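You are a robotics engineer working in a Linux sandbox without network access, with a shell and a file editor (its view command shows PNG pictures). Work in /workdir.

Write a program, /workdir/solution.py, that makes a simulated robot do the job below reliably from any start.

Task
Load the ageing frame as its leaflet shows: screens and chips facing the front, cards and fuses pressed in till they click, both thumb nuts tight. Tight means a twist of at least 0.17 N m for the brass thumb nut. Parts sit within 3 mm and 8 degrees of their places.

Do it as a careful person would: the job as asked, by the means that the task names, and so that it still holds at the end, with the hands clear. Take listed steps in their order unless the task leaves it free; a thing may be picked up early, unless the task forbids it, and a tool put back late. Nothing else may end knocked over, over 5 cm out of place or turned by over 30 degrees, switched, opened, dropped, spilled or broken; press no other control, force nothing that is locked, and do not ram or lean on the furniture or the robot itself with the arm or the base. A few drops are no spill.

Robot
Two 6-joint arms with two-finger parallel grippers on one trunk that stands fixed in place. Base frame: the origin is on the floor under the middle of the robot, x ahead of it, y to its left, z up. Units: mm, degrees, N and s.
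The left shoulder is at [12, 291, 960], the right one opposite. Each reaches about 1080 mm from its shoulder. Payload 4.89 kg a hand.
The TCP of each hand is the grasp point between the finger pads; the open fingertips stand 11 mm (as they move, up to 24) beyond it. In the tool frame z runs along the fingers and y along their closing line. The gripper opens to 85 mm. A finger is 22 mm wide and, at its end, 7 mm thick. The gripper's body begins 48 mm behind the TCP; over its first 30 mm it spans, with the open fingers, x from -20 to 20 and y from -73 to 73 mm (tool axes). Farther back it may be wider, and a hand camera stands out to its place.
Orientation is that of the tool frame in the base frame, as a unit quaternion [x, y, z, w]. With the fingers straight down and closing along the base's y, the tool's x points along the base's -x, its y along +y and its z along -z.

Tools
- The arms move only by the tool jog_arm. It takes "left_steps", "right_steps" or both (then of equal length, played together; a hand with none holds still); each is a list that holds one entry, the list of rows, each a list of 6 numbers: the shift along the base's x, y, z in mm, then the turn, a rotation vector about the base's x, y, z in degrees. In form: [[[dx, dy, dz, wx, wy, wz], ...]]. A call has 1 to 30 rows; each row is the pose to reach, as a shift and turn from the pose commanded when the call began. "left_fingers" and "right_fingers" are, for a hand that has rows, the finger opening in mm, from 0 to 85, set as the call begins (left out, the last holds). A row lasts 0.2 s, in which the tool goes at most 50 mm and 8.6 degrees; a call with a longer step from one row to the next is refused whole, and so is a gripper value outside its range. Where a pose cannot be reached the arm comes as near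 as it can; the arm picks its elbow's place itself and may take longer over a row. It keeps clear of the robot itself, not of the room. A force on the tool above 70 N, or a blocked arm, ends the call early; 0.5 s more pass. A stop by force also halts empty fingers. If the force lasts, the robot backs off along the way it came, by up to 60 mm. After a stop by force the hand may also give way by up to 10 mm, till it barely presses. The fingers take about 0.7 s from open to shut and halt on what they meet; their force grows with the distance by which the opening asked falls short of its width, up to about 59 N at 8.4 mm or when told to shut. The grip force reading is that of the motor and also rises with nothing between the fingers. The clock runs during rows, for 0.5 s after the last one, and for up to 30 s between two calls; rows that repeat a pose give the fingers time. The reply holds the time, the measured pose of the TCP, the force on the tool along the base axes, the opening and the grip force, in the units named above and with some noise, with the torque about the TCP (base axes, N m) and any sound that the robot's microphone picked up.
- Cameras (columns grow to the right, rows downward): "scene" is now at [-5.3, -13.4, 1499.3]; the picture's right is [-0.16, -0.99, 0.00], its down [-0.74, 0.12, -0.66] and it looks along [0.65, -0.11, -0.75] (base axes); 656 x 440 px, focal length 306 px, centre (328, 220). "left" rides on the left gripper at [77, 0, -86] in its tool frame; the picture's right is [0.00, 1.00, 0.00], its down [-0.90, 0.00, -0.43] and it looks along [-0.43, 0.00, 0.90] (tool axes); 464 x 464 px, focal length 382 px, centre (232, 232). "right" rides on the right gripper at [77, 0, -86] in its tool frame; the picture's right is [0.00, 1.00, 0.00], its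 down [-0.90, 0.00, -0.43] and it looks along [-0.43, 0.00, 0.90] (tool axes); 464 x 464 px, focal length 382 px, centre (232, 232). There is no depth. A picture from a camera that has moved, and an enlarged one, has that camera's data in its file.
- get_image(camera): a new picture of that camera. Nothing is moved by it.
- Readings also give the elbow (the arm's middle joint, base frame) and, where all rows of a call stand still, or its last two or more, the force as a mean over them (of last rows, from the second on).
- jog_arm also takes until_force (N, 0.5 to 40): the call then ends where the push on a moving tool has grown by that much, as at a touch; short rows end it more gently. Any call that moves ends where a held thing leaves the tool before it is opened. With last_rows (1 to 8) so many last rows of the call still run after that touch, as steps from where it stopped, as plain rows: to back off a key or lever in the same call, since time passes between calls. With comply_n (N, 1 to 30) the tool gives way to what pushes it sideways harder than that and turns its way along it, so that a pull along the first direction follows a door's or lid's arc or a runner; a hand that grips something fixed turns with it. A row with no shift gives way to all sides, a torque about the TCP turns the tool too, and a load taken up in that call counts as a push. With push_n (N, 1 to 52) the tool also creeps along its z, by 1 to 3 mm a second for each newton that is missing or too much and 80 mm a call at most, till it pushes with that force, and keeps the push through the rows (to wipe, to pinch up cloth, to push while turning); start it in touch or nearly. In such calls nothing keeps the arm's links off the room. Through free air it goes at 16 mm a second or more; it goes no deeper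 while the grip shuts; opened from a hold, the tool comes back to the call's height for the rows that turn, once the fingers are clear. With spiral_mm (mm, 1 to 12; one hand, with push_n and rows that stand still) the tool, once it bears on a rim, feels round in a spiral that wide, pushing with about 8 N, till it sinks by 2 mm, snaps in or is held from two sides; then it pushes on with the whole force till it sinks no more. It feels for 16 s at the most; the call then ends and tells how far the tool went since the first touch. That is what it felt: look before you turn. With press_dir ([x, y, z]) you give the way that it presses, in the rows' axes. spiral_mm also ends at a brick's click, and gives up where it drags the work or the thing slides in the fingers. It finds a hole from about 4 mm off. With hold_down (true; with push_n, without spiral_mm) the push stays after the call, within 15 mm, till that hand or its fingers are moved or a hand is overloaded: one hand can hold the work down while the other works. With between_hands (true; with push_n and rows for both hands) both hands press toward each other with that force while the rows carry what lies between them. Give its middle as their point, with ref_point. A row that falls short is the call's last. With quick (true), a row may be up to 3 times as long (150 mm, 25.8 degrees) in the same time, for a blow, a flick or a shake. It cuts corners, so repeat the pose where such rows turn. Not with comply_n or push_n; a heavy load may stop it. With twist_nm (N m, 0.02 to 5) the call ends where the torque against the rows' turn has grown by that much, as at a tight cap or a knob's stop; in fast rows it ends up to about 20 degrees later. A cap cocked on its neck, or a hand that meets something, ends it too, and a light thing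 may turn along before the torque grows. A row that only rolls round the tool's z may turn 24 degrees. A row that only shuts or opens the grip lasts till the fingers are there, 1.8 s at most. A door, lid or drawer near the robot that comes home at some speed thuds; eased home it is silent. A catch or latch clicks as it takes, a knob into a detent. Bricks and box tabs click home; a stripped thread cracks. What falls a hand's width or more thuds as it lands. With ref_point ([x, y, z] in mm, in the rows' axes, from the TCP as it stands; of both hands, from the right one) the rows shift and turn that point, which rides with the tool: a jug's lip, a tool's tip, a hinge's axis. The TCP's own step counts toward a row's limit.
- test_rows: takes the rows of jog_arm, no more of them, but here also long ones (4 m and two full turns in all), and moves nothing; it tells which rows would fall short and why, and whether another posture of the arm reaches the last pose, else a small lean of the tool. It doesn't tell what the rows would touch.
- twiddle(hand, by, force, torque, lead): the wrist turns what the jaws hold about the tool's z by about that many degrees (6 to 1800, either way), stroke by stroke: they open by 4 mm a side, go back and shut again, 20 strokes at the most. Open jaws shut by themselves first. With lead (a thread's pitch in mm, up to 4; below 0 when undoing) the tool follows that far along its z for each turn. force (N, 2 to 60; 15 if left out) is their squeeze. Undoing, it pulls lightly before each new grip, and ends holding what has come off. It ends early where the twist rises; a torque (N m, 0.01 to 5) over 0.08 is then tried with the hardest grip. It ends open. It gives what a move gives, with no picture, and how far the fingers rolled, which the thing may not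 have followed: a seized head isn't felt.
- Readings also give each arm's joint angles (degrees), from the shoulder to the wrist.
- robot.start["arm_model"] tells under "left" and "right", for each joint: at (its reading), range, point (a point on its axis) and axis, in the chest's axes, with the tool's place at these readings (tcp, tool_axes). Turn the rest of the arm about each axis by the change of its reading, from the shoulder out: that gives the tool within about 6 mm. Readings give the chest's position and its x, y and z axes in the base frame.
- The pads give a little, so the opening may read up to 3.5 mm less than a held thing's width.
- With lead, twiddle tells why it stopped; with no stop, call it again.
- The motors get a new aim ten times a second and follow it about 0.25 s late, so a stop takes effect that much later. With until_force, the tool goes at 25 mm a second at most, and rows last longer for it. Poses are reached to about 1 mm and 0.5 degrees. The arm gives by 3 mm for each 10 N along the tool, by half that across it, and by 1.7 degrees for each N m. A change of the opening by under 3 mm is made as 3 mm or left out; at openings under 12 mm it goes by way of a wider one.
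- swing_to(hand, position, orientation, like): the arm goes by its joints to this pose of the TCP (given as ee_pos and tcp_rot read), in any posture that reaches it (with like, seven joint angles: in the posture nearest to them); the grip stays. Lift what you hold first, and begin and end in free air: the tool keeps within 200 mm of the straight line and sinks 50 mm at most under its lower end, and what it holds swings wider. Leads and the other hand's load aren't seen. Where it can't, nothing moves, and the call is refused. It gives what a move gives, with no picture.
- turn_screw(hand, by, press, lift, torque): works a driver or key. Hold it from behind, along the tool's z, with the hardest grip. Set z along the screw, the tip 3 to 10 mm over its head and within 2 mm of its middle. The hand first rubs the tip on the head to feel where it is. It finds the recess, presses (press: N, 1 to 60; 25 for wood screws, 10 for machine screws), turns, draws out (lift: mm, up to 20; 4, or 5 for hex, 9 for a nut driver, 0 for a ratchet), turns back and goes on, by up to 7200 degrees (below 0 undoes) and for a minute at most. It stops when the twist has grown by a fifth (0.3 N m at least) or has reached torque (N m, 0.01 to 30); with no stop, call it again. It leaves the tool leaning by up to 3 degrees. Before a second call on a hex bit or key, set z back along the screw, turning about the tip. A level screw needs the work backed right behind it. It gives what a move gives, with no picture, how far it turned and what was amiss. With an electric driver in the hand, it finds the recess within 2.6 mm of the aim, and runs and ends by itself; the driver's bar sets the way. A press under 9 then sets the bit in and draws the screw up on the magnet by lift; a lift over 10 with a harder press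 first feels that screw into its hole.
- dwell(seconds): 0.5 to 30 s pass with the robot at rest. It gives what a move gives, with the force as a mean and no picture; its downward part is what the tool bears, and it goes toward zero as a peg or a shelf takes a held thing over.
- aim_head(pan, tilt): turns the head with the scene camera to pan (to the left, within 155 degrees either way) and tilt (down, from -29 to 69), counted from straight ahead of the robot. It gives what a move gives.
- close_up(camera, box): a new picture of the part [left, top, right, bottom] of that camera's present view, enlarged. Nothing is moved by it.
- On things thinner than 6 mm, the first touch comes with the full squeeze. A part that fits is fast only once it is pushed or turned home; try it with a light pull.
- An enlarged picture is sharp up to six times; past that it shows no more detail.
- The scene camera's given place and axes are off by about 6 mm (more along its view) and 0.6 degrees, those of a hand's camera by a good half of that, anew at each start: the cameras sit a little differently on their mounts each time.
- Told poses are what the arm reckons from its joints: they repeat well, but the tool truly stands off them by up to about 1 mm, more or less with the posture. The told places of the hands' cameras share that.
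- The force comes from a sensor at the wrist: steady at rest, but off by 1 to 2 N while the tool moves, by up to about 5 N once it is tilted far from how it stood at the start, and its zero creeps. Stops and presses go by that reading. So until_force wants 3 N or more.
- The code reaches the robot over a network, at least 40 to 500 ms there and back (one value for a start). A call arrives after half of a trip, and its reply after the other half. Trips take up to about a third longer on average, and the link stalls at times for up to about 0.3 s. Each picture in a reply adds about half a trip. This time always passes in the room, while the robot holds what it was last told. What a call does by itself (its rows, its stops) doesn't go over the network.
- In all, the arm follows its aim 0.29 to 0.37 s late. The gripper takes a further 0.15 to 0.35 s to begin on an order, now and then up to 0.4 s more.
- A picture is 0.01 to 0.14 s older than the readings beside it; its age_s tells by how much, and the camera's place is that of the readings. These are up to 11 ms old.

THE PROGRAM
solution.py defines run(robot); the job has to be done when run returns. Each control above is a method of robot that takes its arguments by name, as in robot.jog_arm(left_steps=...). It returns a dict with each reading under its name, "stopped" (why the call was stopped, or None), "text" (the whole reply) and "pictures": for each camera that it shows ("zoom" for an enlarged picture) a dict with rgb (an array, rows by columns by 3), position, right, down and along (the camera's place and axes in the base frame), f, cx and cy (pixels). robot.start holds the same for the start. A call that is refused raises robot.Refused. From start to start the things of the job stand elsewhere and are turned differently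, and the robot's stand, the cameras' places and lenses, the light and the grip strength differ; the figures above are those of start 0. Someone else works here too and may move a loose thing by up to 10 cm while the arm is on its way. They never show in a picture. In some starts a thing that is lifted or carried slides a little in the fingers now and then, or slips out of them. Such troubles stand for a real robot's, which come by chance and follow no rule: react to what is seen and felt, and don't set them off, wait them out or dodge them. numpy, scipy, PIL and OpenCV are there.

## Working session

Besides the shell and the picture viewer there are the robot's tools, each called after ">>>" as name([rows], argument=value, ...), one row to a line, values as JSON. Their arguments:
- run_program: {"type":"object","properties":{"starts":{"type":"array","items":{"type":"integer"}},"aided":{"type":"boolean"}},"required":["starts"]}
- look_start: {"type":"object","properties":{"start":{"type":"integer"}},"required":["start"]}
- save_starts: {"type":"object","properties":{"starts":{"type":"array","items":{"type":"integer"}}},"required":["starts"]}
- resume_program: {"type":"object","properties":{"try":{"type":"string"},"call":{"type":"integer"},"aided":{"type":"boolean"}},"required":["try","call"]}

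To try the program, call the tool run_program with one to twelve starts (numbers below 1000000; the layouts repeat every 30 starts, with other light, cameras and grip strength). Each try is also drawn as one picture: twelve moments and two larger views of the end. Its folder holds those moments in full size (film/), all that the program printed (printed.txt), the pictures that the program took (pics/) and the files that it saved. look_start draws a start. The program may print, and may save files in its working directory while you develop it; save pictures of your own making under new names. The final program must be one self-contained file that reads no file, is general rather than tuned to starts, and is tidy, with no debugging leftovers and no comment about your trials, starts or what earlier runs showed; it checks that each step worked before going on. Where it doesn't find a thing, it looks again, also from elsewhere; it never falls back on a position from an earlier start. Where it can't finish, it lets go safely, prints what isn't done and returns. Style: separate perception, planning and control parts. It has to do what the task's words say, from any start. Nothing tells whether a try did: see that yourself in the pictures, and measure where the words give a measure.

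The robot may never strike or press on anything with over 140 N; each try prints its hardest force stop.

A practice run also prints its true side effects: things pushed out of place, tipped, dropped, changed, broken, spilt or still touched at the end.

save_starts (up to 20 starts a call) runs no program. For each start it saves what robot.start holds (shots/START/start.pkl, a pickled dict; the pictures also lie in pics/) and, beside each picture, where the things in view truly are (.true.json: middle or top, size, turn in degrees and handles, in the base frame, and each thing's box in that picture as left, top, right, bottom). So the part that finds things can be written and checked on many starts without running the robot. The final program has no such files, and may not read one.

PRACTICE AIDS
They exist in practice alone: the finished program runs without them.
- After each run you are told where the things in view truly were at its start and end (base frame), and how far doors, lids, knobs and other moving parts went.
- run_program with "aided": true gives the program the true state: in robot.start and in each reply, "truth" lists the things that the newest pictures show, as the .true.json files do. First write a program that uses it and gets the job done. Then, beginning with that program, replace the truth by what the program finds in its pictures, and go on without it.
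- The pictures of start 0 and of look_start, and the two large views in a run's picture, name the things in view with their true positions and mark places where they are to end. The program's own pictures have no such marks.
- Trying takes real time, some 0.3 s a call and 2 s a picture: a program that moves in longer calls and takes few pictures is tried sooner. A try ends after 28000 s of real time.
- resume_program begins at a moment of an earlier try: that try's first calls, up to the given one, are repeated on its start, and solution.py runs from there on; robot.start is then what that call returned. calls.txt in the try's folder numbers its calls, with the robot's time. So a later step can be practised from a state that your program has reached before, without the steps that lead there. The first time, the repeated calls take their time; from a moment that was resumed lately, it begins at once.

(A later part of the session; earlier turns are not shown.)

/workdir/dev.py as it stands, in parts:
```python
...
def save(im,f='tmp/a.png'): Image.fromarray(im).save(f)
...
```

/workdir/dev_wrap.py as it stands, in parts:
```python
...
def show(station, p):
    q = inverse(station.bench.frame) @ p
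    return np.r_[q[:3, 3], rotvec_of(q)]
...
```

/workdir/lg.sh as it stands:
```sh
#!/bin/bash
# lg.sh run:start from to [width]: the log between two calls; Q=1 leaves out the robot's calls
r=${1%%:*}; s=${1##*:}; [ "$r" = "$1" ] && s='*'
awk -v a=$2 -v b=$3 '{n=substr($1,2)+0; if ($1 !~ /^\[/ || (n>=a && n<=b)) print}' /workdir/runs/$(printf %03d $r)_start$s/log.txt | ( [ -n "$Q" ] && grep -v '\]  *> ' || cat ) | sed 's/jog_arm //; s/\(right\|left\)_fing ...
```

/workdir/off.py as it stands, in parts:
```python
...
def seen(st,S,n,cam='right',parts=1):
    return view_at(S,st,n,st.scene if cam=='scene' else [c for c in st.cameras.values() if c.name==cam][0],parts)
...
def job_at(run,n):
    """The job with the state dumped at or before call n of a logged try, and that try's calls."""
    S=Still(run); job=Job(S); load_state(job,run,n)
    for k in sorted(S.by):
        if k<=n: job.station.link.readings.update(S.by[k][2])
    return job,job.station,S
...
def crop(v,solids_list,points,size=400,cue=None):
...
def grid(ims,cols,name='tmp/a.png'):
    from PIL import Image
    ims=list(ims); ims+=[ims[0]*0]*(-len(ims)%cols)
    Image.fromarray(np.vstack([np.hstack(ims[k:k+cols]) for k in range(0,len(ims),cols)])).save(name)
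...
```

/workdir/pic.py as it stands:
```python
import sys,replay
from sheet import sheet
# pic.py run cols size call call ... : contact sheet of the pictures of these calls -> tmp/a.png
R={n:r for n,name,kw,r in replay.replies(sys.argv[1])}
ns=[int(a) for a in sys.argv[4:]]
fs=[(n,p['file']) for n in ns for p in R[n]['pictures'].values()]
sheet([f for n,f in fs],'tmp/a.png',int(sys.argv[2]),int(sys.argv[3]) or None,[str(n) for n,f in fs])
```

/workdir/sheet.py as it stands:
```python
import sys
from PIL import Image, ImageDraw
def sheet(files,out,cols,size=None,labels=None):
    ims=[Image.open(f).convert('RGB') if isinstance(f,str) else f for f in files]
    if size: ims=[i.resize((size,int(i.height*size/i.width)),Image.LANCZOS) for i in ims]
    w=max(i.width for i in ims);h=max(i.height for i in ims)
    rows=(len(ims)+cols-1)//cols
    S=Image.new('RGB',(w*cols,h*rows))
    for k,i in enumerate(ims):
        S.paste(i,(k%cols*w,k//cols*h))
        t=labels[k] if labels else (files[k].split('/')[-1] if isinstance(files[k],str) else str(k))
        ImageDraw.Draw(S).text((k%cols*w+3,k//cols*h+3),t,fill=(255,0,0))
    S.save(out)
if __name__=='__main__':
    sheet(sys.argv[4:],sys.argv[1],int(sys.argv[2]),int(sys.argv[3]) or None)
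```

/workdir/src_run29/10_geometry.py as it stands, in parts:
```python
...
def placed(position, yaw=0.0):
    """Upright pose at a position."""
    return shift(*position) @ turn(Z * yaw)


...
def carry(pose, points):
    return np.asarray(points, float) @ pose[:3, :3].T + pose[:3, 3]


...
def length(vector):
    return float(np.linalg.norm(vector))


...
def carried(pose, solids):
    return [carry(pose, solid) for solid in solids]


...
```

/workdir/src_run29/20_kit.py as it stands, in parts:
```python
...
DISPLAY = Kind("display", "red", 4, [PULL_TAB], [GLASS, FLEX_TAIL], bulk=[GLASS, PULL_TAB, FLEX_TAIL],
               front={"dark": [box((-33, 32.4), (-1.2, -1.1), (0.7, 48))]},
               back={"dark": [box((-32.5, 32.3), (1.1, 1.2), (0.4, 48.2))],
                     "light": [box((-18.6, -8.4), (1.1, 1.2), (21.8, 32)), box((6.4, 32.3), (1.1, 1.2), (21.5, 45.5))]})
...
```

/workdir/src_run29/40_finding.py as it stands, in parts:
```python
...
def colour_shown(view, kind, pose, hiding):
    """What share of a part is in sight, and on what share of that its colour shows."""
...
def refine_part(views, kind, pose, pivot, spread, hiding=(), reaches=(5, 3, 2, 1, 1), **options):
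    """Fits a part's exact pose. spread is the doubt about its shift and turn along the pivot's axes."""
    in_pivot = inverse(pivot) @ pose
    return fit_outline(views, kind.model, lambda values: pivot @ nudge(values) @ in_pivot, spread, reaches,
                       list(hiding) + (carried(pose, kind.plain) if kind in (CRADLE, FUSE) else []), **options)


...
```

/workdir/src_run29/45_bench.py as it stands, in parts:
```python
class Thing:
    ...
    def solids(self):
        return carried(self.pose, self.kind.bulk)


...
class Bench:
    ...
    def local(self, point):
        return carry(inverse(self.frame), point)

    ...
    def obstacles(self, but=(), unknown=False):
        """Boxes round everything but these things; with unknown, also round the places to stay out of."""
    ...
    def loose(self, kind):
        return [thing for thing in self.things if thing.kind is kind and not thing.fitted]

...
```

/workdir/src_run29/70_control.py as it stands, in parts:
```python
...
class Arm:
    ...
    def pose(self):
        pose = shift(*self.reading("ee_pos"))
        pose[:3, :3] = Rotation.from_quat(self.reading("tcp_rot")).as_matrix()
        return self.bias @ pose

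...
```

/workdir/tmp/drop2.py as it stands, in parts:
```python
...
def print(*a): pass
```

```bash
cd /workdir && for a in "98 827 1115" "99 969 1213" "97 962 1234"; do set -- $a; echo == $1; Q=1 ./lg.sh 30:$1 $2 $3 175 | grep "MOVE\|MISHAP\|study\|FAILED\|DROP" | head -24; done
```

```text
== 98
[827 2191s] DROP display 7 [-140.2 -51.23 72.93 0.19 -0.4 -0.15]
[831 2197s] MISHAP display 4 it slipped out of the fingers
[840 2214s] study display 2 [-170.84 -65.18 -9.77 91.62 -12.15 40. ] 0.85 482 (([0.2 1. 0.8], 33, 90, (740, 788)))
[842 2222s] study display 3 [-171.01 -65.31 -9.49 91.86 -12.26 40.18] 0.83 815 (([0.2 0.7 0.7], 33, 90, (740, 788)))
[842 2222s] MOVE display 4 (rest, [-209.4 -138.27 9.01 0. -90. 0. ]) right ((14, 0, 24.25), 90, 60, 3.50, , sideways) 26 from [-171.01 -65.31 -8.88 91.86 -12.26 40.18]
[867 2314s] study display 2 [-209.2 -140.16 10.03 -4.6 -89.04 1.2 ] 0.56 113 (([-1.5 -2.4 -0.4], 86, 89, (744, 828)))
[869 2323s] study display 3 [-209.2 -140.16 10.03 -4.6 -89.04 1.2 ] 0.56 113 (([-1.5 -2.4 -0.4], 86, 89, (744, 828)))
[872 2338s] study display 4 [-209.76 -139.42 13.52 -0.45 -90.76 -2.64] 0.62 274 (([-4. -2.4 -1.1], 86, 91, (744, 828)))
[906 2387s] study display 2 [-73.38 87.44 -42. 0. 0. 44.98] 0 0 ()
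[908 2395s] study display 3 [-73.38 87.44 -42. 0. 0. 44.98] 0 0 ()
[912 2410s] study display 2 [-16.63 87.28 -42. 0. 0. 44.98] 0 0 ()
[914 2417s] study display 3 [-16.63 87.28 -42. 0. 0. 44.98] 0 0 ()
[933 2452s] study display 2 [-434.04 -123.83 -70. 0. 0. 44.98] 0 0 ()
[935 2460s] study display 3 [-434.04 -123.83 -70. 0. 0. 44.98] 0 0 ()
[949 2487s] study display 2 [ 45.8 -66.27 -24. 0.03 -0. 0.01] 0 0 ()
[951 2496s] study display 3 [ 45.8 -66.27 -24. 0.03 -0. 0.01] 0 0 ()
[955 2513s] study display 2 [ 30.33 -45.44 -42. 0. 0. 44.98] 0 0 ()
[957 2522s] study display 3 [ 30.33 -45.44 -42. 0. 0. 44.98] 0 0 ()
[961 2539s] study display 2 [-315.2 -166.85 -70. 0. 0. 44.98] 0 0 ()
[963 2548s] study display 3 [-315.2 -166.85 -70. 0. 0. 44.98] 0 0 ()
[982 2581s] study display 2 [-15.76 -45.75 -42. 0. 0. 44.98] 0 0 ()
[984 2590s] study display 3 [-15.76 -45.75 -42. 0. 0. 44.98] 0 0 ()
[998 2618s] study display 2 [-245.62 -120.03 -65.79 0. 0. 44.98] 0 0 ()
[1000 2627s] study display 3 [-205.78 -132.9 -3.02 9.88 -75.95 1.84] 0.49 90 (([ 4. -1.7 7.7], 86, 77, (744, 828)))
== 99
[969 2572s] DROP display 8 [-108.47 -58.76 74.2 -0.17 0.04 -0.22]
[973 2578s] MISHAP display 4 it slipped out of the fingers
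[982 2595s] study display 2 [-164.16 -109.16 -11.08 94.41 30.37 71.57] 0.86 499 (([ 0.4 0.3 -0.4], 28, 91, (740, 782)))
[984 2604s] study display 3 [-164.07 -109.09 -11.33 94.25 30.5 71.36] 0.85 829 (([ 0.4 0.5 -0.5], 28, 90, (740, 782)))
[984 2604s] MOVE display 4 (rest, [-268.97 -137.99 9.62 127.28 -0. 127.28]) right ((14, 0, 24.25), -90, -45, 3.50, , sideways) 27.63 from [-164.07 -109.09 -10.88 94.25 30.5 71
[1009 2727s] study display 2 [-273.51 -128.48 -26.42 8.93 103.83 -6.08] 0.28 50 ()
[1011 2736s] study display 3 [-274.93 -134.93 -17.49 2.55 112.42 -4.52] 0.29 55 ()
[1014 2751s] study display 4 [-269.29 -141.02 9.24 -125.24 3.33 -125.89] 0.79 257 (([ 0.1 0.1 -0.7], 94, 90, (744, 828)))
[1014 2751s] MOVE display 4 seat right ((2, 0, 38), 180, -28, 5.50, , ) 12.29 from [-269.29 -141.02 9.64 -125.24 3.33 -125.89]
[1016 2765s] MISHAP display 4 the grip doesn't suit
[1016 2765s] MOVE display 4 (rest, [-238.85 -35.23 -23.61 0. 0. 180. ]) right ((8, 0, 30), 180, -30, 5.50, , ) 16.68 from [-269.43 -140.47 9.65 -125.35 4.69 -125.3 ]
[1026 2815s] MISHAP display 4 it slipped out of the fingers
[1061 2861s] study display 2 [-74.61 87.74 -42. 0. 0. 44.96] 0 0 ()
[1063 2870s] study display 3 [-74.61 87.74 -42. 0. 0. 44.96] 0 0 ()
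[1067 2887s] study display 2 [ -5.65 87.74 -42. 0. 0. 44.96] 0 0 ()
[1069 2895s] study display 3 [ -5.65 87.74 -42. 0. 0. 44.96] 0 0 ()
[1088 2934s] study display 2 [-447.66 -182.26 -70. 0. 0. 44.96] 0 0 ()
[1090 2942s] study display 3 [-447.66 -182.26 -70. 0. 0. 44.96] 0 0 ()
[1154 3027s] study display 2 [-73.28 87.66 -42. 0. 0. 44.96] 0 0 ()
[1156 3036s] study display 3 [-73.28 87.66 -42. 0. 0. 44.96] 0 0 ()
[1160 3052s] study display 2 [ 12.4 87.7 -42. 0. 0. 44.96] 0 0 ()
[1162 3061s] study display 3 [ 12.4 87.7 -42. 0. 0. 44.96] 0 0 ()
[1181 3101s] study display 2 [-450.07 -182.12 -70. 0. 0. 44.96] 0 0 ()
[1183 3108s] study display 3 [-450.07 -182.12 -70. 0. 0. 44.96] 0 0 ()
== 97
[962 2689s] DROP display 5 [-140.16 -50.8 36.81 1.56 -0.27 0.12]
[966 2694s] MISHAP display 4 it slipped out of the fingers
[975 2709s] study display 2 [-185.34 -44.28 -7.31 89.4 -8.43 7.39] 0.87 467 (([ 0.3 1.2 -0.5], 11, 90, (754, 772)))
[977 2718s] study display 3 [-185.46 -44.4 -6.97 89.65 -8.82 7.72] 0.84 882 (([ 0.4 1. -0.6], 11, 90, (754, 772)))
[977 2718s] MOVE display 4 (rest, [-209.36 -138.16 9.73 0. -90. 0. ]) right ((14, 0, 24.25), 90, 60, 3.50, , sideways) 28.33 from [-185.46 -44.4 -6.97 89.65 -8.82 7.72]
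[1001 2830s] study display 2 [-209.69 -138.74 10.55 -0.26 -90.12 -0.09] 0 0 (([-0.7 -0.9 -1.2], 88, 90, (744, 828)))
[1003 2838s] study display 3 [-216.37 -142.86 24.56 -2.95 -104.3 -2.95] 0.35 119 (([-9.1 1.9 -6.9], 88, 104, (744, 828)))
[1006 2852s] study display 4 [-209.69 -138.74 10.55 -0.26 -90.12 -0.09] 0 0 (([-0.7 -0.9 -1.2], 88, 90, (744, 828)))
[1030 2888s] study display 2 [ 87.9 -60.84 -24. -0.09 0. -0.08] 0 0 ()
[1032 2894s] study display 3 [ 87.9 -60.84 -24. -0.09 0. -0.08] 0 0 ()
[1036 2910s] study display 2 [ 94.23 -39.82 -42. 0. 0. 44.93] 0 0 ()
[1038 2917s] study display 3 [ 94.23 -39.82 -42. 0. 0. 44.93] 0 0 ()
[1067 2963s] study display 2 [-435.27 -123.16 -70. 0. 0. 44.93] 0 0 ()
[1069 2971s] study display 3 [-435.27 -123.16 -70. 0. 0. 44.93] 0 0 ()
[1078 2992s] study display 2 [-456.13 -166.57 -70. 0. 0. 44.93] 0 0 ()
[1080 2999s] study display 3 [-456.13 -166.57 -70. 0. 0. 44.93] 0 0 ()
[1089 3021s] study display 2 [-319.24 -164.62 -70. 0. 0. 44.93] 0 0 ()
[1091 3029s] study display 3 [-319.24 -164.62 -70. 0. 0. 44.93] 0 0 ()
[1105 3054s] study display 2 [-319.52 -21.22 -70. 0. 0. 44.93] 0 0 ()
[1107 3062s] study display 3 [-319.52 -21.22 -70. 0. 0. 44.93] 0 0 ()
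[1126 3093s] study display 2 [-246.38 -120.21 -65.07 0. 0. 44.93] 0 0 ()
[1128 3102s] study display 3 [-246.38 -120.21 -65.07 0. 0. 44.93] 0 0 ()
[1147 3131s] study display 2 [ 88.33 -61.42 -24.01 -0.29 0. -0.16] 0 0 ()
[1149 3138s] study display 3 [ 88.33 -61.42 -24.01 -0.29 0. -0.16] 0 0 ()
```

```bash
cd /workdir && cat src/40_finding.py | sed -n 1,400p | grep -n "^def \|^class " ; grep -n "def refine_part" -A22 src/40_finding.py; grep -n "def colour_shown" -A16 src/40_finding.py; grep -n "DISPLAY = " -B8 -A10 src/20_kit.py; sed -n 71,82p src/20_kit.py; ./lg.sh 30:97 994 1006 150
```

```text
1:def from_above(views, points):
13:def find_frame(views, centre, radius, yaws, cell):
36:def calibrate_on_frame(views, frame, frame_spread, mount_spread, hiding, mount_shift=(0, 0, 0)):
44:def fuse_rack_candidates(view, bench, cell=2.0):
71:def refine_fuse_rack(views, rack, hiding):
91:def find_leaflet(view, bench):
110:def stands_in_holder(kind, pose):
114:def match_part(view, kind, evidence, anchor, stances, bench):
147:def strange_patches(view, kind, bench):
158:def anchor_of(view, kind, bench, pixels):
169:def find_parts(view, kind, bench):
186:def traces(view, kind, bench):
193:def colour_shown(view, kind, pose, hiding):
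203:def refine_part(views, kind, pose, pivot, spread, hiding=(), reaches=(5, 3, 2, 1, 1), **options):
210:def brightness(view, points):
215:def facing(view, kind, pose, hiding):
241:def told_from_twin(views, kind, rough, spread, hiding):
250:def resting_pose(views, kind, rough, hiding):
263:def held_pose(views, kind, tool, held, width, hiding):
291:def seated_pose(view, kind, place, hiding):
298:def sits_at(place, pose):
304:def frame_as_seen(view, frame, hiding):
203:def refine_part(views, kind, pose, pivot, spread, hiding=(), reaches=(5, 3, 2, 1, 1), **options):
204-    """Fits a part's exact pose. spread is the doubt about its shift and turn along the pivot's axes."""
205-    in_pivot = inverse(pivot) @ pose
206-    return fit_outline(views, kind.model, lambda values: pivot @ nudge(values) @ in_pivot, spread, reaches,
207-                       list(hiding) + (carried(pose, kind.plain) if kind in (CRADLE, FUSE) else []), **options)
208-
209-
210-def brightness(view, points):
211-    seen = view.sees(points)
212-    return float(np.median(sample(view.cue("light"), view.project(points[seen])))) if seen.any() else np.nan
213-
214-
215-def facing(view, kind, pose, hiding):
216-    """How well a picture shows what tells a part from its twin: a cradle's post, a card's chip, a fuse's blades."""
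217-    hiding = hiding + carried(pose, kind.bulk[:1])
218-    if kind is CRADLE:
219-        return -brightness(view, carry(pose, filling(kind.plain[0])))
220-    if kind in CARDS:
221-        eye, points = carry(inverse(pose), view.eye), carry(pose, filling(CARD_CHIP))
222-        bare = np.where(sample(view.cue(kind.cue), view.project(points)) > 0.3, 0.5, -0.5) * view.sees(points, hiding)
223-        return bare.mean() * np.clip(4 * eye[1] / length(eye), -1, 1) ** 3
224-    if kind is BAR:
225-        return pose[2, 2]
193:def colour_shown(view, kind, pose, hiding):
194-    """What share of a part is in sight, and on what share of that its colour shows."""
195-    points = carry(pose, kind.spots)
196-    seen = view.sees(points, hiding)
197-    if kind is DISPLAY and abs(carry(inverse(pose), view.eye)[1]) < 0.12 * length(view.eye - points[0]):
198-        seen[:] = False
199-    shown = sample(view.cue(kind.cue), view.project(points[seen])) > 0.4
200-    return float(seen.mean()), float(shown.sum() / max(len(shown), 1))
201-
202-
203-def refine_part(views, kind, pose, pivot, spread, hiding=(), reaches=(5, 3, 2, 1, 1), **options):
204-    """Fits a part's exact pose. spread is the doubt about its shift and turn along the pivot's axes."""
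205-    in_pivot = inverse(pivot) @ pose
206-    return fit_outline(views, kind.model, lambda values: pivot @ nudge(values) @ in_pivot, spread, reaches,
207-                       list(hiding) + (carried(pose, kind.plain) if kind in (CRADLE, FUSE) else []), **options)
208-
209-
91-            period=180.0, twin_axis=Y)
92-BAR = Kind("clamp bar", "red", 1, [block(0, 0, 286, 16, (0, 8))], period=180.0, twin_axis=X)
93-NUT = Kind("thumb nut", "brass", 2, [cylinder(0, 0, 11.9, (4, 14), 14)], bulk=[block(0, 0, 22, 22, (0, 14))],
94-           period=360.0 / 14, twin_axis=X)
95-CRADLE = Kind("cradle", "brown", 4, [block(0, 0, 122, 20, (0, 5)), box((-46, 30), (-10, 10), (4, CRADLE_TOP))],
96-              [box((33, 47), (-10, -2.5), (5, 52))], twin_axis=Z)
97-GLASS, PULL_TAB = block(0, 0, 65.6, 2.3, (0, 48.5)), box((-32.8, -20.7), (-1.3, -1.1), (48, 60))
98-FLEX_TAIL = box((32.8, 50.5), (-1, 1), (14, 43))
99:DISPLAY = Kind("display", "red", 4, [PULL_TAB], [GLASS, FLEX_TAIL], bulk=[GLASS, PULL_TAB, FLEX_TAIL],
100-               front={"dark": [box((-33, 32.4), (-1.2, -1.1), (0.7, 48))]},
101-               back={"dark": [box((-32.5, 32.3), (1.1, 1.2), (0.4, 48.2))],
102-                     "light": [box((-18.6, -8.4), (1.1, 1.2), (21.8, 32)), box((6.4, 32.3), (1.1, 1.2), (21.5, 45.5))]})
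103-KINDS = (PATTERN_CARD, DRIVER_CARD, FUSE, BAR, NUT, CRADLE, DISPLAY)
104-CARDS = (PATTERN_CARD, DRIVER_CARD)
105-DISPLAY_ON_SIDE = shift(30, 0, 32.8) @ turn(Y * -90.0)
106-
107-# The piece of rack that a card or a display stands in, in the part's frame.
108-HOLDERS = {PATTERN_CARD: [block(0, 0, 64, 36, (-RACK_FLOOR, 0)), block(0, 0, 60, 9, (0, 8))],
109-           DRIVER_CARD: [block(0, 0, 64, 36, (-RACK_FLOOR, 0)), block(0, 0, 42, 9, (0, 8))],
    def model(self, eye):
        """What an eye at this point of the part's frame can make out, by cue."""
        patches = {} if abs(eye[1]) < 0.2 * length(eye) else self.front if eye[1] < 0 else self.back
        return {self.cue: self.coloured, **patches}


def card_kind(name, cue, count, width):
    """A card has a thick head; its board shows its colour above the contacts and to either side of them."""
    head = block(0, 0, width, 7.8, (33.8, 44))
    board = [block(0, 0, width, 1.8, (7, 34.5))] + [block(side * (width / 2 - 1), 0, 2, 1.8, (0, 8)) for side in (-1, 1)]
    return Kind(name, cue, count, [chamfered(head, 0.7)] + board, badge=1, period=180.0, twin_axis=Z,
                bulk=[head, block(0, 0, width, 1.8, (0, 34))])
 File "solution.py", line 2592, in run
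 while not seat.thing: job.work_on(seat)
 ~~~~~~~~~~~^^^^^^
 File "solution.py", line 2439, in work_on
 Trip(self.station, move).run()
 ~~~~~~~~~~~~~~~~~~~~~~~~~~~~^^
 File "solution.py", line 2126, in run
 if self.seat and self.set_in():
 ~~~~~~~~~~~^^
 File "solution.py", line 2278, in set_in
 if self.approach(shift(*inward @ aside) @ self.target, self.seat.entry, True) and drive(self.target, self.seat.entry):
 ~~~~~~~~~~~~~^^^^^^^^^^^^^^^^^^^^^^^^^^^^^^^^^^^^^^^^^^^^^^^^^^^^^^^^^^^^^
 File "solution.py", line 2236, in approach
 if not self.bring(pose, hover):
 ~~~~~~~~~~^^^^^^^^^^^^^
 File "solution.py", line 2582, in dropping
 try: bring(trip, pose, height)
 ~~~~~^^^^^^^^^^^^^^^^^^^^
 File "solution.py", line 2211, in bring
 or self.station.travel(self.arm, tool, stride=35, load=carried(self.held, self.kind.bulk),
 ~~~~~~~~~~~~~~~~~~~^^^^^^^^^^^^^^^^^^^^^^^^^^^^^^^^^^^^^^^^^^^^^^^^^^^^^^^^^^^^^^^^^^^^
 but=[self.thing]))
 ^^^^^^^^^^^^^^^^^
 File "solution.py", line 1885, in travel
 return arm.follow(up + up[-1:] + across + across[-1:] + down, opening)
 ~~~~~~~~~~^^^^^^^^^^^^^^^^^^^^^^^^^^^^^^^^^^^^^^^^^^^^^^^^^^^^^
 File "solution.py", line 2577, in cutting
 arm.play(poses[:k]); arm.play(poses[k:k + 2] + poses[k + 1:k + 2] * 3, arm.width + 9)
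 ~~~~~~~~^^^^^^^^^^^^^^^^^^^^^^^^^^^^^^^^^^^^^^^^^^^^^^^^^^^^^^^^
 File "solution.py", line 1772, in play
 reply = self.link.call("jog_arm", **{f"{self.side}_steps": [rows]}, **options)
 File "solution.py", line 1728, in call
 reply = getattr(self.robot, control)(**arguments)
 File "solution.py", line 2508, in call
 try: r = getattr(self.robot, name)(**kw)
 ~~~~~~~~~~~~~~~~~~~~~~~~~^^^^^^
 ~~~~~~~~~~~~^^
Refused: row 1 steps farther than a row can; nothing moved

[995 2785s] as taken [-0.04 -0. -0.12 -0.14 -0.07 0.08 0.14 -0. 0.16 0.19] 0.82 158 66.47
[995 2785s] slid [ 0.28 -0. -0.45 -0.09 -0.22 0.03 0.14 0. 0.06 0.08] 0.81 160 67.89
[995 2785s] in hand [-0.04 -0. -0.12 -0.14 -0.07 0.08 0.14 -0. 0.16 0.19] 0.82 158 truth (([-0.7 0.7 -1.2], 90, 90, (744, 828)))
[995 2785s] lies at [-0.65 -0.17 0.82 -0.16 -0.01 -0.23]
[996 2794s] > r 1 {f:55.50} [395.1 -73.3 798.1] F [ 0. -1.4 0.2] M [ 0.2 -0.17 -0.08] w 55.80 g 0 
[997 2796s] > r 6 {} [395. -73.3 823. ] F [ 0.1 -1.2 -0.6] M [ 0.11 -0.11 -0.09] w 55.80 g 0.10 
[998 2826s] > r 22 {f:85} [351.5 -51.1 858.7] F [-0.4 1.7 0.3] M [-0.23 -0.07 0. ] w 85 g 0.10 
[1000 2830s] > r 17 {f:85} [352.3 -73.8 858.7] F [-0.4 1.5 -0.5] M [-0.21 -0.07 0.01] w 85 g 0.10 
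[1001 2830s] any pose display [56.] [1.] (0)
[1001 2830s] any pose display [ 56. -4. -17. -51. -75. -50.] [1. 0.39 0.29 0.06 0.17 0.26] (0, 0, 0, 0, 0, 0)
[1001 2830s] study display 2 [-209.69 -138.74 10.55 -0.26 -90.12 -0.09] 0 0 (([-0.7 -0.9 -1.2], 88, 90, (744, 828)))
[1002 2838s] > r 17 {f:85} [374.1 -73.3 859.1] F [-0.6 1.3 -0.6] M [-0.19 -0.09 0.01] w 85 g 0.10 
[1003 2838s] any pose display [56.] [1.] (0)
[1003 2838s] any pose display [ 56. 54. -5. 6. -11. -4.] [1. 1. 0.35 0.43 0.28 0.36] (0, 0, 1, 0, 0, 0)
[1003 2838s] study display 3 [-216.37 -142.86 24.56 -2.95 -104.3 -2.95] 0.35 119 (([-9.1 1.9 -6.9], 88, 104, (744, 828)))
[1004 2850s] > r 30 {f:85} [374.3 -54.9 859.2] F [-0.2 1.4 -0.3] M [-0.19 -0.05 0.01] w 85 g 0 
[1005 2852s] > r 9 {f:85} [373.9 -50.9 859.5] F [-0.4 1. -0.6] M [-0.13 -0.07 -0.01] w 85 g 0.10 
[1006 2852s] any pose display [123.] [0.88] (0)
[1006 2852s] any pose display [123. 122. 115. -11. -22.] [0.88 0.87 0.87 0.43 0.31] (0, 0, 0, 0, 0)
[1006 2852s] study display 4 [-209.69 -138.74 10.55 -0.26 -90.12 -0.09] 0 0 (([-0.7 -0.9 -1.2], 88, 90, (744, 828)))
```

```bash
cd /workdir && cat tmp/t34.py; cat src/30_outline.py | sed -n '/^class Fit/,$p'
```

```text
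exec(open('off.py').read())
def redo(run,n0,calls,kind,place):
    job,st,S=job_at(run,n0); b=st.bench
    th=min(b.loose(kind),key=lambda t:length(b.local(t.pose[:3,3])-place))
    V=[seen(st,S,n) for n in calls]
    for k in range(2,len(V)+1):
        f=any_pose(V[:k],kind,th.pose,b.obstacles([th]),b.of_colour(kind.cue,th)); print(run,k,show(st,b.settled(kind,f.pose,th)),round(f.support,2),f.count)
redo('28:75',466,(468,470,472,475),DISPLAY,(-239,-138,-24))
redo('28:75',501,(503,505,507,510),DISPLAY,(-239,-104,-24))
redo('28:66',584,(600,602),DISPLAY,(-239,-104,-24))
redo('28:65',267,(269,271),BAR,(19,177,-28))
redo('28:65',296,(304,306),BAR,(19,177,-28))
class Fit:
    """Result of an outline fit: its values and pose, the share of the outline that was found, and how much was sought.

    merit weighs what was found against what wasn't and against unlikely values, to choose between fits.
    """

    def __init__(self, values, pose, support=0.0, count=0):
        self.values, self.pose, self.support, self.count = values, pose, support, count
        self.merit = -0.35 * count


def fit_outline(views, model, pose_at, spread, reaches, hiding=(), camera=None, start=None, per_edge=60):
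    """Moves a model till its outline lies on the edges in the pictures.

    model(eye) gives the convex solids to look for, by cue, from an eye in the model's own frame.
    pose_at(values) gives its pose, and camera(values, view) that of a camera which depends on the values too.
    spread is how far each value may lie from 0; reaches are the search ranges in mm, one for each round.
    However long an edge is, it counts for no more than per_edge points.
    """
    spread = np.asarray(spread, float)
    values, fit = np.zeros(len(spread)) if start is None else start, None
    for reach in reaches:
        pose, marks, shares, sought = pose_at(values), [], [np.zeros(0)], 0
        for view in views:
            if camera:
                view.pose = camera(values, view)
            for cue, solids in model(carry(inverse(pose), view.eye)).items():
                points, normals, edges = outline_samples(view, carried(pose, solids))
                seen = view.sees(points, hiding)
                if not seen.any():
                    continue
                points, normals, edges = points[seen], normals[seen], edges[seen]
                share = np.minimum(per_edge / np.bincount(edges)[edges], 1.0)
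                pixels, scale = view.project(points), view.scale_at(points.mean(0))
                offsets, clear = find_edges(view, cue, pixels, normals, max(reach * scale, 2.0))
                targets = np.sum(pixels * normals, 1) + offsets
                marks.append((view, carry(inverse(pose), points[clear]), normals[clear], targets[clear], scale))
                shares.append(share[clear])
                sought += share.sum()
        shares = np.concatenate(shares)
        if len(shares) < 10:
            return Fit(values, pose, 0.0, sought)

        def misses(trial):
            moved = pose_at(trial)
            return np.concatenate([
                (np.sum(view.project(carry(moved, own), camera(trial, view) if camera else None) * normals, 1)
                 - targets) / scale for view, own, normals, targets, scale in marks])

        tolerance = max(0.25 * reach, 0.2)
        miss = misses(values)
        slopes = np.column_stack([(misses(values + 0.01 * unit) - miss) / 0.01 for unit in np.eye(len(values))])
        for _ in range(4):
            weights = shares / (1 + (miss / tolerance) ** 2) / (4 * tolerance) ** 2
            values = values - np.linalg.solve(slopes.T @ (slopes * weights[:, None]) + np.diag(spread ** -2.0),
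                                              slopes.T @ (weights * miss) + values / spread ** 2)
            miss = misses(values)
        fit = Fit(values, pose_at(values), float(shares @ (np.abs(miss) < 0.7)) / sought, sought)
        fit.merit += float(shares @ np.exp(-0.5 * (miss / 0.45) ** 2) - 2 * np.sum((values / spread) ** 2))
    if camera:
        for view in views:
            view.pose = camera(values, view)
    return fit
```

```bash
cd /workdir && sed -i 's/if (\$1 !~ \/^\\\[\/ || (n>=a && n<=b)) print/if ($1 ~ \/^\\[\/ \&\& n>=a \&\& n<=b) print/' lg.sh && cat > tmp/t41.py <<'E'
exec(open('off.py').read())
ims=[]
def redo(run,n0,calls,kind,place):
    job,st,S=job_at(run,n0); b=st.bench
    th=min(b.loose(kind),key=lambda t:length(b.local(t.pose[:3,3])-place))
    V=[seen(st,S,n) for n in calls]; hid=b.obstacles([th])
    print([np.round(colour_shown(v,kind,th.pose,hid),2) for v in V])
    for k in range(2,len(V)+1):
        f=refine_part(V[:k],kind,th.pose,placed(carry(th.pose,kind.centre)),(3,3,3,8,8,8),hid,(4,3,2,1,1)); print(run,k,show(st,f.pose),round(f.support,2),f.count)
    for v in V: ims.append(crop(v,[(carried(f.pose,kind.bulk),(0,255,255))],np.concatenate(th.solids()),330))
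redo('30:97',997,(999,1001,1003,1006),DISPLAY,(-209,-138,10))
redo('30:98',863,(865,867,869,872),DISPLAY,(-209,-138,10))
redo('30:99',1005,(1007,1009,1011,1014),DISPLAY,(-269,-138,10))
grid(ims,4)
E
python3 tmp/t41.py; sed -n '/^def stands_in_holder/,/^def match_part/p;/^def resting_pose/,/^def held_pose/p' src/40_finding.py
```

```text
[array([0., 0.]), array([0.33, 1.  ]), array([0., 0.]), array([0.33, 1.  ])]
30:97 2 [-209.29 -139.62    9.85    1.7   -90.23   -1.78] 1.0 89.0
30:97 3 [-209.29 -139.62    9.85    1.7   -90.23   -1.78] 1.0 89.0
30:97 4 [-209.13 -139.2     8.88    1.47  -89.95   -1.35] 0.88 259.0
[array([0., 0.]), array([0.33, 1.  ]), array([0., 0.]), array([0.33, 1.  ])]
30:98 2 [-209.2  -140.16   10.03   -4.6   -89.04    1.2 ] 0.56 113.0
30:98 3 [-209.2  -140.16   10.03   -4.6   -89.04    1.2 ] 0.56 113.0
30:98 4 [-209.76 -139.42   13.52   -0.45  -90.76   -2.64] 0.62 274.0
[array([0., 0.]), array([0.17, 0.  ]), array([0., 0.]), array([0.17, 1.  ])]
30:99 2 [-269.37 -141.1     8.31 -124.72    2.04 -125.2 ] 0.79 160.0
30:99 3 [-269.37 -141.1     8.31 -124.72    2.04 -125.2 ] 0.79 160.0
30:99 4 [-269.37 -140.94    9.25 -125.36    3.55 -125.47] 0.87 256.0
def stands_in_holder(kind, pose):
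    return (kind in HOLDERS or kind is FUSE) and (tilt_of(pose) < 30 or kind is DISPLAY and pose[2, 0] > 0.98)


def match_part(view, kind, evidence, anchor, stances, bench):
def resting_pose(views, kind, rough, hiding):
    """Exact pose of a part that rests somewhere. Two views also give its slant."""
    upright = tilt_of(rough) < 45
    spread = (5, 5, 0.2, 0.2, 0.2, 6) if upright else (5, 5, 0.5, 3, 3, 8)
    if kind in HOLDERS and upright:
        spread = (5, 5, 0.2, 2.5, 0.5, 1.5)
    if len(views) > 1:
        spread = (5, 5, 3, 10, 10, 8)
    elif kind is CRADLE or kind is FUSE and not upright:
        return told_from_twin(views, kind, rough, spread, hiding)
    return refine_part(views, kind, rough, placed(carry(rough, kind.middle), yaw_of(rough)), spread, hiding)


def held_pose(views, kind, tool, held, width, hiding):
```

View /workdir/tmp/a.png

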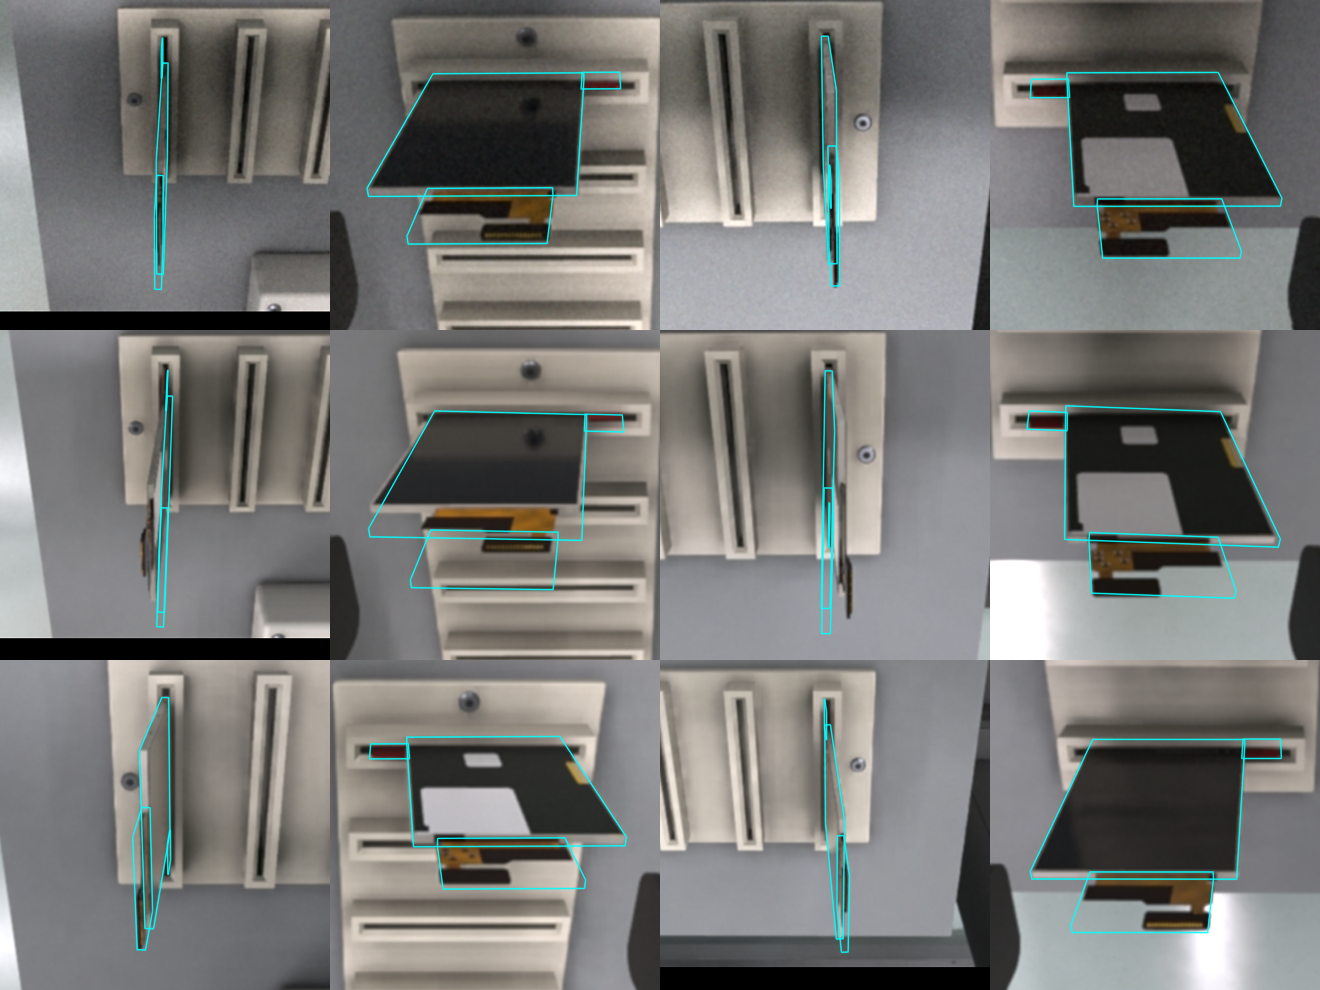

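```bash
cd /workdir && ./lg.sh 30:99 1016 1026 170 | tail -14; for a in "94 820 900" "95 792 1010"; do set -- $a; echo == $1; Q=1 ./lg.sh 30:$1 $2 $3 175 | grep "MOVE\|MISHAP\|study\|FAILED\|DROP" | head -16; done
```

```text
[1017 2797s] > r 6 {f:85} [ 498.1 -196.3 822.6] F [ 2.6 1.1 -2.2] M [0.11 0.34 0.26] w 85.30 g 0 
[1018 2797s] inspect display 4 [-269.78 -140.6 9.81 -125.41 4.89 -124.92] moved [-0.34 0.16 0.16 0.32 -0.04 0.07] 0.74 238
[1018 2797s] together [-0.09 -0.07 -0.52 0.06 -0.02 -0.04] 0.79 499
[1019 2802s] > r 11 {f:13.30} [ 495.6 -130.9 825.5] F [ 2.4 1.2 -1.2] M [0. 0.25 0.3 ] w 12.70 g 0.10 
[1020 2803s] > r 3 {} [ 495.8 -130.8 825.3] F [ 2.5 1.1 -1.7] M [0.07 0.3 0.27] w 12.70 g 0 
[1020 2803s] settle [-0.07 0.14 -0.09 0.02 -0.18 -0.08]
[1021 2805s] > r 7 {until_force:4} [ 497. -128.8 801.4] F [ 2. 1.4 -1.4] M [0.01 0.23 0.26] w 12.70 g 0.10 
[1022 2808s] > r 7 {until_force:4} [ 497.1 -128.6 795.4] F [ 2.3 1.1 -1.1] M [0.01 0.23 0.26] w 12.70 g 0.10 
[1023 2809s] > r 1 {f:0} [ 497.1 -128.6 795.4] F [ 2.3 1. -1.2] M [0.01 0.26 0.29] w 2.10 g 47.10 
[1023 2809s] take 0.11 2.10 [-0.33 -0.28 -0.39] [-0.18 -0.15 0. ]
[1024 2811s] > r 5 {} [ 497.5 -129.2 809.1] F [ 2.4 1.6 -2.6] M [0.09 0.34 0.29] w 2.10 g 47.70 
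[1025 2813s] > r 26 {} [ 497.1 -129.2 903.9] F [ 2.1 1. -2. ] M [0.1 0.31 0.21] w 0 g 43.70 stopped in row 6 (right hand): the held thing left the tool; the commanded pos
[1026 2815s] > r 5 {f:13.30} [ 497.4 -129.2 943.7] F [ 2.5 1.2 -2.4] M [0.12 0.36 0.26] w 12.70 g 0 
[1026 2815s] MISHAP display 4 it slipped out of the fingers
== 94
[820 2277s] DROP display 10 [-39.84 -50.32 74.34 0.73 -0.48 -0.04]
[824 2283s] MISHAP display 3 it slipped out of the fingers
[833 2300s] study display 2 [-74.41 -27.24 62.83 175.22 8.41 -12.59] 0.44 201 (([-1.8 20.5 3.5], 89, 171, (768, 828)))
[835 2308s] study display 3 [-50.4 -24.38 27.57 6.42 -79.4 2.83] 0.53 74 (([ -3.7 5.3 -12.3], 88, 80, (774, 834)))
[838 2324s] study display 4 [-79.79 -28.57 64.9 175.78 -2.03 2.74] 0.41 281 (([ 0.2 18.2 6.5], 89, 175, (768, 828)))
[842 2342s] study display 2 [-52.76 -29.1 6.42 -5.49 -57.97 3.98] 0.20 117 (([ 9.3 4.8 -1.7], 88, 58, (774, 834)))
[844 2350s] study display 3 [-57.31 -30.32 37.47 3.16 -88.1 -0.91] 0.47 119 ()
[847 2365s] study display 4 [-53.64 -24.18 26.87 5.8 -80.16 3.11] 0.35 164 (([ -2.2 4.7 -15.4], 88, 80, (774, 834)))
[861 2393s] study display 2 [-75.2 -19.98 -42. 0. 0. 44.99] 0 0 ()
[863 2402s] study display 3 [-74.78 -27.74 62.63 177.93 7.75 -10.6 ] 0.40 202 (([-2.2 21.4 2.5], 89, 173, (768, 828)))
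[866 2419s] study display 4 [-75.2 -19.98 -42. 0. 0. 44.99] 0 0 ()
[875 2443s] study display 2 [-54.94 -41.12 17.65 -8.89 -31.51 18.52] 0.24 165 (([-3. 17.7 -6.7], 88, 33, (774, 834)))
[877 2452s] study display 3 [-71.4 -62.82 -23.98 0.24 -0.03 -0.58] 0 0 ()
[881 2469s] study display 2 [-59.14 -36.8 14.27 -4.91 -27.17 22.08] 0.20 169 (([-15.9 -10.6 -10.8], 89, 27, (768, 828)))
[883 2479s] study display 3 [-47.6 -29.23 49.08 143.54 32.88 -96.75] 0.18 210 (([-4.4 14.1 2.6], 89, 113, (768, 828)))
[886 2495s] study display 4 [-77.89 -41.25 0.71 9.42 -0.41 -0.87] 0.61 360 (([-0.7 -3.2 0.3], 89, 9, (768, 828)))
== 95
[792 1960s] DROP display 6 [-178.73 -105.31 80.29 -2.74 -0.11 0.24]
[796 1965s] MISHAP display 3 it slipped out of the fingers
[805 1978s] study display 2 [-208.15 -88.6 -13.94 -89.81 -5.54 8.38] 0.96 317 (([-0.1 -1.3 -0.5], 180, 90, (754, 756)))
[805 1978s] MOVE display 3 (rest, [-239.47 -36.14 -23.9 0. 0. -0. ]) right ((0, 0.75, 46), 90, -33, 3, touch, ) 20.50 from [-208.15 -88.6 -13.94 -89.81 -5.54 8.38]
[816 2030s] MISHAP display 3 it slipped out of the fingers
[825 2043s] study display 2 [-179.82 -99.92 -13.09 13.33 91.69 105.52] 0.87 467 (([-0.7 1. -0. ], 21, 77, (740, 780)))
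[827 2051s] study display 3 [-179.93 -99.93 -12.74 13.5 91.65 105.72] 0.90 818 (([-0.7 0.6 -0. ], 21, 77, (740, 780)))
[827 2051s] MOVE display 3 (rest, [-240.06 -138.05 -23.53 0. 0. -0. ]) right ((0, -0.75, 46), 90, 60, 3, touch, ) 19.39 from [-179.93 -99.93 -12.74 13.5 91.65 105.72]
[852 2137s] MOVE display 3 seat right ((2, 0, 38), 0, 0, 5.50, , ) 0.31 from [-239.67 -139.14 -23.27 -0.56 0.44 0.56]
[935 2316s] MISHAP display 3 it didn't go in
[958 2363s] study display 2 [-226.87 -112.71 -65.23 0. 0. 44.91] 0 0 ()
[960 2372s] study display 3 [-226.87 -112.71 -65.23 0. 0. 44.91] 0 0 ()
[964 2387s] study display 2 [-55.98 64.22 -42. 0. 0. 44.91] 0 0 ()
[966 2394s] study display 3 [-55.98 64.22 -42. 0. 0. 44.91] 0 0 ()
[995 2427s] study display 2 [-56.31 -20.32 22.6 -90.13 -3.55 -5.9 ] 0.51 220 (([-1.2 3.1 0.8], 174, 90, (784, 793)))
[997 2435s] study display 3 [-58.2 40.84 -24. 0.04 -0. 0.04] 0 0 ()
```

```bash
cd /workdir && for a in "90 160 405" "92 182 404" "99 110 309"; do set -- $a; echo == $1; Q=1 ./lg.sh 30:$1 $2 $3 175 | grep "MOVE\|MISHAP\|study\|FAILED\|DROP" | head -12; done
```

```text
== 90
[160 400s] DROP green driver card 5 [153.68 114.66 64.7 2.02 0.18 0.05]
[164 406s] MISHAP driver card 2 it slipped out of the fingers
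[173 423s] study green driver card 2 [ 80.49 99.42 -39.72 35.64 -5.8 -176.06] 0.53 210 (([ 9.8 1.3 13.3], 90, 23, (740, 774)))
[175 432s] study green driver card 3 [ 62.96 101.5 -38.45 -0.72 4.41 -167.46] 0.55 258 (([ 5.5 -1.3 5.4], 90, 3, (740, 774)))
[178 447s] study green driver card 4 [ 62.38 101.68 -37.9 3.56 1.03 12.91] 0.49 360 (([-5.2 1.3 4.8], 90, 4, (740, 774)))
[182 464s] study green driver card 2 [ 64.38 100. -38.12 1.9 0.31 -168.63] 0.62 181 (([ 5.9 -1.5 5.2], 90, 1, (740, 774)))
[184 473s] study green driver card 3 [ 64.61 101.61 -37.91 2.84 3.99 -167.29] 0.52 320 (([ 6. -1.3 5.1], 90, 3, (740, 774)))
[187 488s] study green driver card 4 [ 63.65 101.55 -37.6 2.82 -0.83 12.64] 0.48 436 (([-5.6 1.2 4.7], 90, 3, (740, 774)))
[206 518s] study green driver card 2 [ 65.32 101.54 -38.79 4.17 3.26 -168.16] 0.61 163 (([ 6.3 -1.1 6.1], 90, 4, (740, 774)))
[208 526s] study green driver card 3 [ 65.66 102.43 -38.77 5.15 5.42 -167.14] 0.51 298 (([ 6.4 -1.1 6.2], 90, 5, (740, 774)))
[211 541s] study green driver card 4 [ 63.6 102.46 -38.2 4.1 -0.72 12.49] 0.50 409 (([-5.7 0.9 5.3], 90, 4, (740, 774)))
[266 602s] MOVE driver card 2 seat right ((0, 0, 39), 0, 0, 4.50, , ) 0.39 from [213.08 153.53 -23.98 1.53 0.01 0.3 ]
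== 92
[182 491s] DROP green driver card 5 [146.83 110.87 65.78 1.93 0.04 -0.16]
[186 497s] MISHAP driver card 3 it slipped out of the fingers
[195 517s] study green driver card 2 [129.43 97.98 -10.07 -4.36 -94.9 0.28] 0.59 266 (([6.6 0.4 4.5], 180, 95, (740, 784)))
[197 525s] study green driver card 3 [102.93 97.9 -62.72 -2.39 -0.44 -0.01] 0.74 257 ()
[200 541s] study green driver card 4 [102.86 97.94 -62.66 -2.34 -0.1 0. ] 0.62 356 ()
[209 562s] study green driver card 2 [ 102.4 101.36 -43.74 -0.75 4.39 -179.7 ] 0.66 178 (([ 0.2 -0.4 15.9], 180, 3, (740, 784)))
[211 571s] study green driver card 3 [113.68 99.09 -58.72 -29.93 1.11 177.27] 0.74 248 ()
[214 588s] study green driver card 4 [102.75 99.23 -43.87 -0.52 -0.06 0.18] 0.69 444 (([-0.2 0.3 16. ], 180, 1, (740, 784)))
[218 605s] study green driver card 2 [129.63 100.13 -12. 0.52 -88.93 0.35] 0.67 284 (([5.7 0. 5.3], 180, 89, (740, 784)))
[220 614s] study green driver card 3 [ 102.12 101.15 -42.91 -1.7 3.5 -179.38] 0.64 321 (([ 0.3 -0.2 15.1], 180, 2, (740, 784)))
[223 630s] study green driver card 4 [102.54 100.01 -43.9 0.28 0.22 0.2 ] 0.69 434 (([-0.2 0.1 16.1], 180, 0, (740, 784)))
[288 709s] MOVE driver card 3 seat right ((0, 0, 39), 180, 20, 4.50, , ) 11.76 from [212.56 154.57 -23.97 2.22 0.02 0.17]
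== 99
[110 253s] DROP green driver card 4 [191. 88.27 86.22 1.42 0.01 -0.27]
[114 259s] MISHAP driver card 3 it slipped out of the fingers
[128 284s] study green driver card 2 [176.69 86.34 -57.63 -18.86 -21.72 101.59] 0.75 163 ()
[130 293s] study green driver card 3 [176.22 87.99 -57.33 -16.78 -23.57 102.02] 0.65 268 ()
[133 310s] study green driver card 4 [176.25 88.06 -57.53 -16.52 -23.6 102.05] 0.64 354 ()
[152 349s] study green driver card 2 [150.26 104.84 -13.3 47.64 -75.23 114.24] 0.46 298 (([-0.1 1.6 2.2], 154, 72, (740, 783)))
[154 358s] study green driver card 3 [132.54 88.06 -14.43 0. 0. 44.96] 0 0 ()
[204 424s] MOVE driver card 3 seat right ((0, 0, 39), 180, 28, 4.50, , ) 14.73 from [212.5 153.91 -23.98 1.8 0.02 0.25]
[239 497s] study green driver card 2 [176.61 86.63 -57.73 -18.47 -22.1 101.56] 0.75 162 ()
[241 506s] study green driver card 3 [176.12 88.01 -57.29 -16.64 -23.68 101.97] 0.65 264 ()
[244 523s] study green driver card 4 [177.62 88.63 -56.96 -17.77 -25.91 101.77] 0.65 352 ()
[309 610s] FAILED driver card 4 no part for driver card 4 was found within reach
```

```bash
cd /workdir && python3 pic.py 30:90 4 330 171 173 175 178 && cp tmp/a.png tmp/b1.png && python3 pic.py 30:92 4 330 193 195 197 200 && cp tmp/a.png tmp/b2.png && python3 pic.py 30:99 4 330 126 128 130 133 && cp tmp/a.png tmp/b3.png && python3 -c "
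from PIL import Image; import numpy as np
Image.fromarray(np.vstack([np.array(Image.open(f'tmp/b{k}.png').convert('RGB')) for k in (1,2,3)])).save('tmp/a.png')"; Q=1 ./lg.sh 30:90 165 178 170;  Q=1 ./lg.sh 30:92 187 200 170
```

```text
[169 411s] trace green driver card [ 87.19 109.47 -16. ]
[173 423s] any pose green driver card [-44.] [0.12] (0)
[173 423s] any pose green driver card [-44. 15. -14. 13. -16. -19. -16.] [0.12 0.52 0.33 0.5 0.34 0.35 0.24] (0, 1, 1, 1, 1, 1, 1)
[173 423s] facing green driver card -0.15 0.53 0.53 ((0, -0), (0.07, -0.07))
[173 423s] study green driver card 2 [ 80.49 99.42 -39.72 35.64 -5.8 -176.06] 0.53 210 (([ 9.8 1.3 13.3], 90, 23, (740, 774)))
[175 432s] any pose green driver card [-61.] [0.15] (0)
[175 432s] any pose green driver card [-61. 6. -23. -14. -18.] [0.15 0.5 0.32 0.38 0.31] (0, 1, 1, 1, 1)
[175 432s] facing green driver card -0.06 0.55 0.55 ((-0, 0), (0.03, -0.03), (0, -0))
[175 432s] study green driver card 3 [ 62.96 101.5 -38.45 -0.72 4.41 -167.46] 0.55 258 (([ 5.5 -1.3 5.4], 90, 3, (740, 774)))
[178 447s] any pose green driver card [-91.] [0.12] (0)
[178 447s] any pose green driver card [-91. 15. 16. -3. -25. -14. -19.] [0.12 0.49 0.49 0.41 0.35 0.37 0.36] (0, 1, 1, 1, 1, 1, 1)
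[178 447s] facing green driver card -0.94 0.49 0.49 ((0, -0), (-0.03, 0.03), (-0, 0), (0.50, -0.50))
[178 447s] study green driver card 4 [ 62.38 101.68 -37.9 3.56 1.03 12.91] 0.49 360 (([-5.2 1.3 4.8], 90, 4, (740, 774)))
[178 447s] trace green driver card [ 64.43 108.75 -16. ]
[191 503s] trace green driver card [117.1 111.32 -16. ]
[195 517s] any pose green driver card [-42.] [0.14] (0)
[195 517s] any pose green driver card [-42. -3. 26. 45. 12. 24. 21.] [0.14 0.42 0.53 0.6 0.54 0.64 0.7 ] (0, 1, 1, 1, 1, 1, 1)
[195 517s] facing green driver card -0.13 0.59 0.59 ((-0, 0), (0.06, -0.06))
[195 517s] study green driver card 2 [129.43 97.98 -10.07 -4.36 -94.9 0.28] 0.59 266 (([6.6 0.4 4.5], 180, 95, (740, 784)))
[197 525s] any pose green driver card [-65.] [0.13] (0)
[197 525s] any pose green driver card [-65. -6. -7. 82. 52. 57.] [0.13 0.34 0.34 0.73 0.58 0.61] (0, 0, 0, 1, 1, 1)
[197 525s] facing green driver card 0 0.74 0.74 ((0, -0), (-0, 0), (0, -0))
[197 525s] study green driver card 3 [102.93 97.9 -62.72 -2.39 -0.44 -0.01] 0.74 257 ()
[200 541s] any pose green driver card [78.] [0.62] (1)
[200 541s] any pose green driver card [78. 67. 60. 70. 6. 14.] [0.62 0.6 0.56 0.6 0.45 0.51] (1, 1, 1, 1, 1, 1)
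[200 541s] facing green driver card 0 0.62 0.62 ((0, -0), (-0, 0), (0, -0), (0, -0))
[200 541s] study green driver card 4 [102.86 97.94 -62.66 -2.34 -0.1 0. ] 0.62 356 ()
[200 541s] search (green driver card) [147.14 109.84 -28. ]
```

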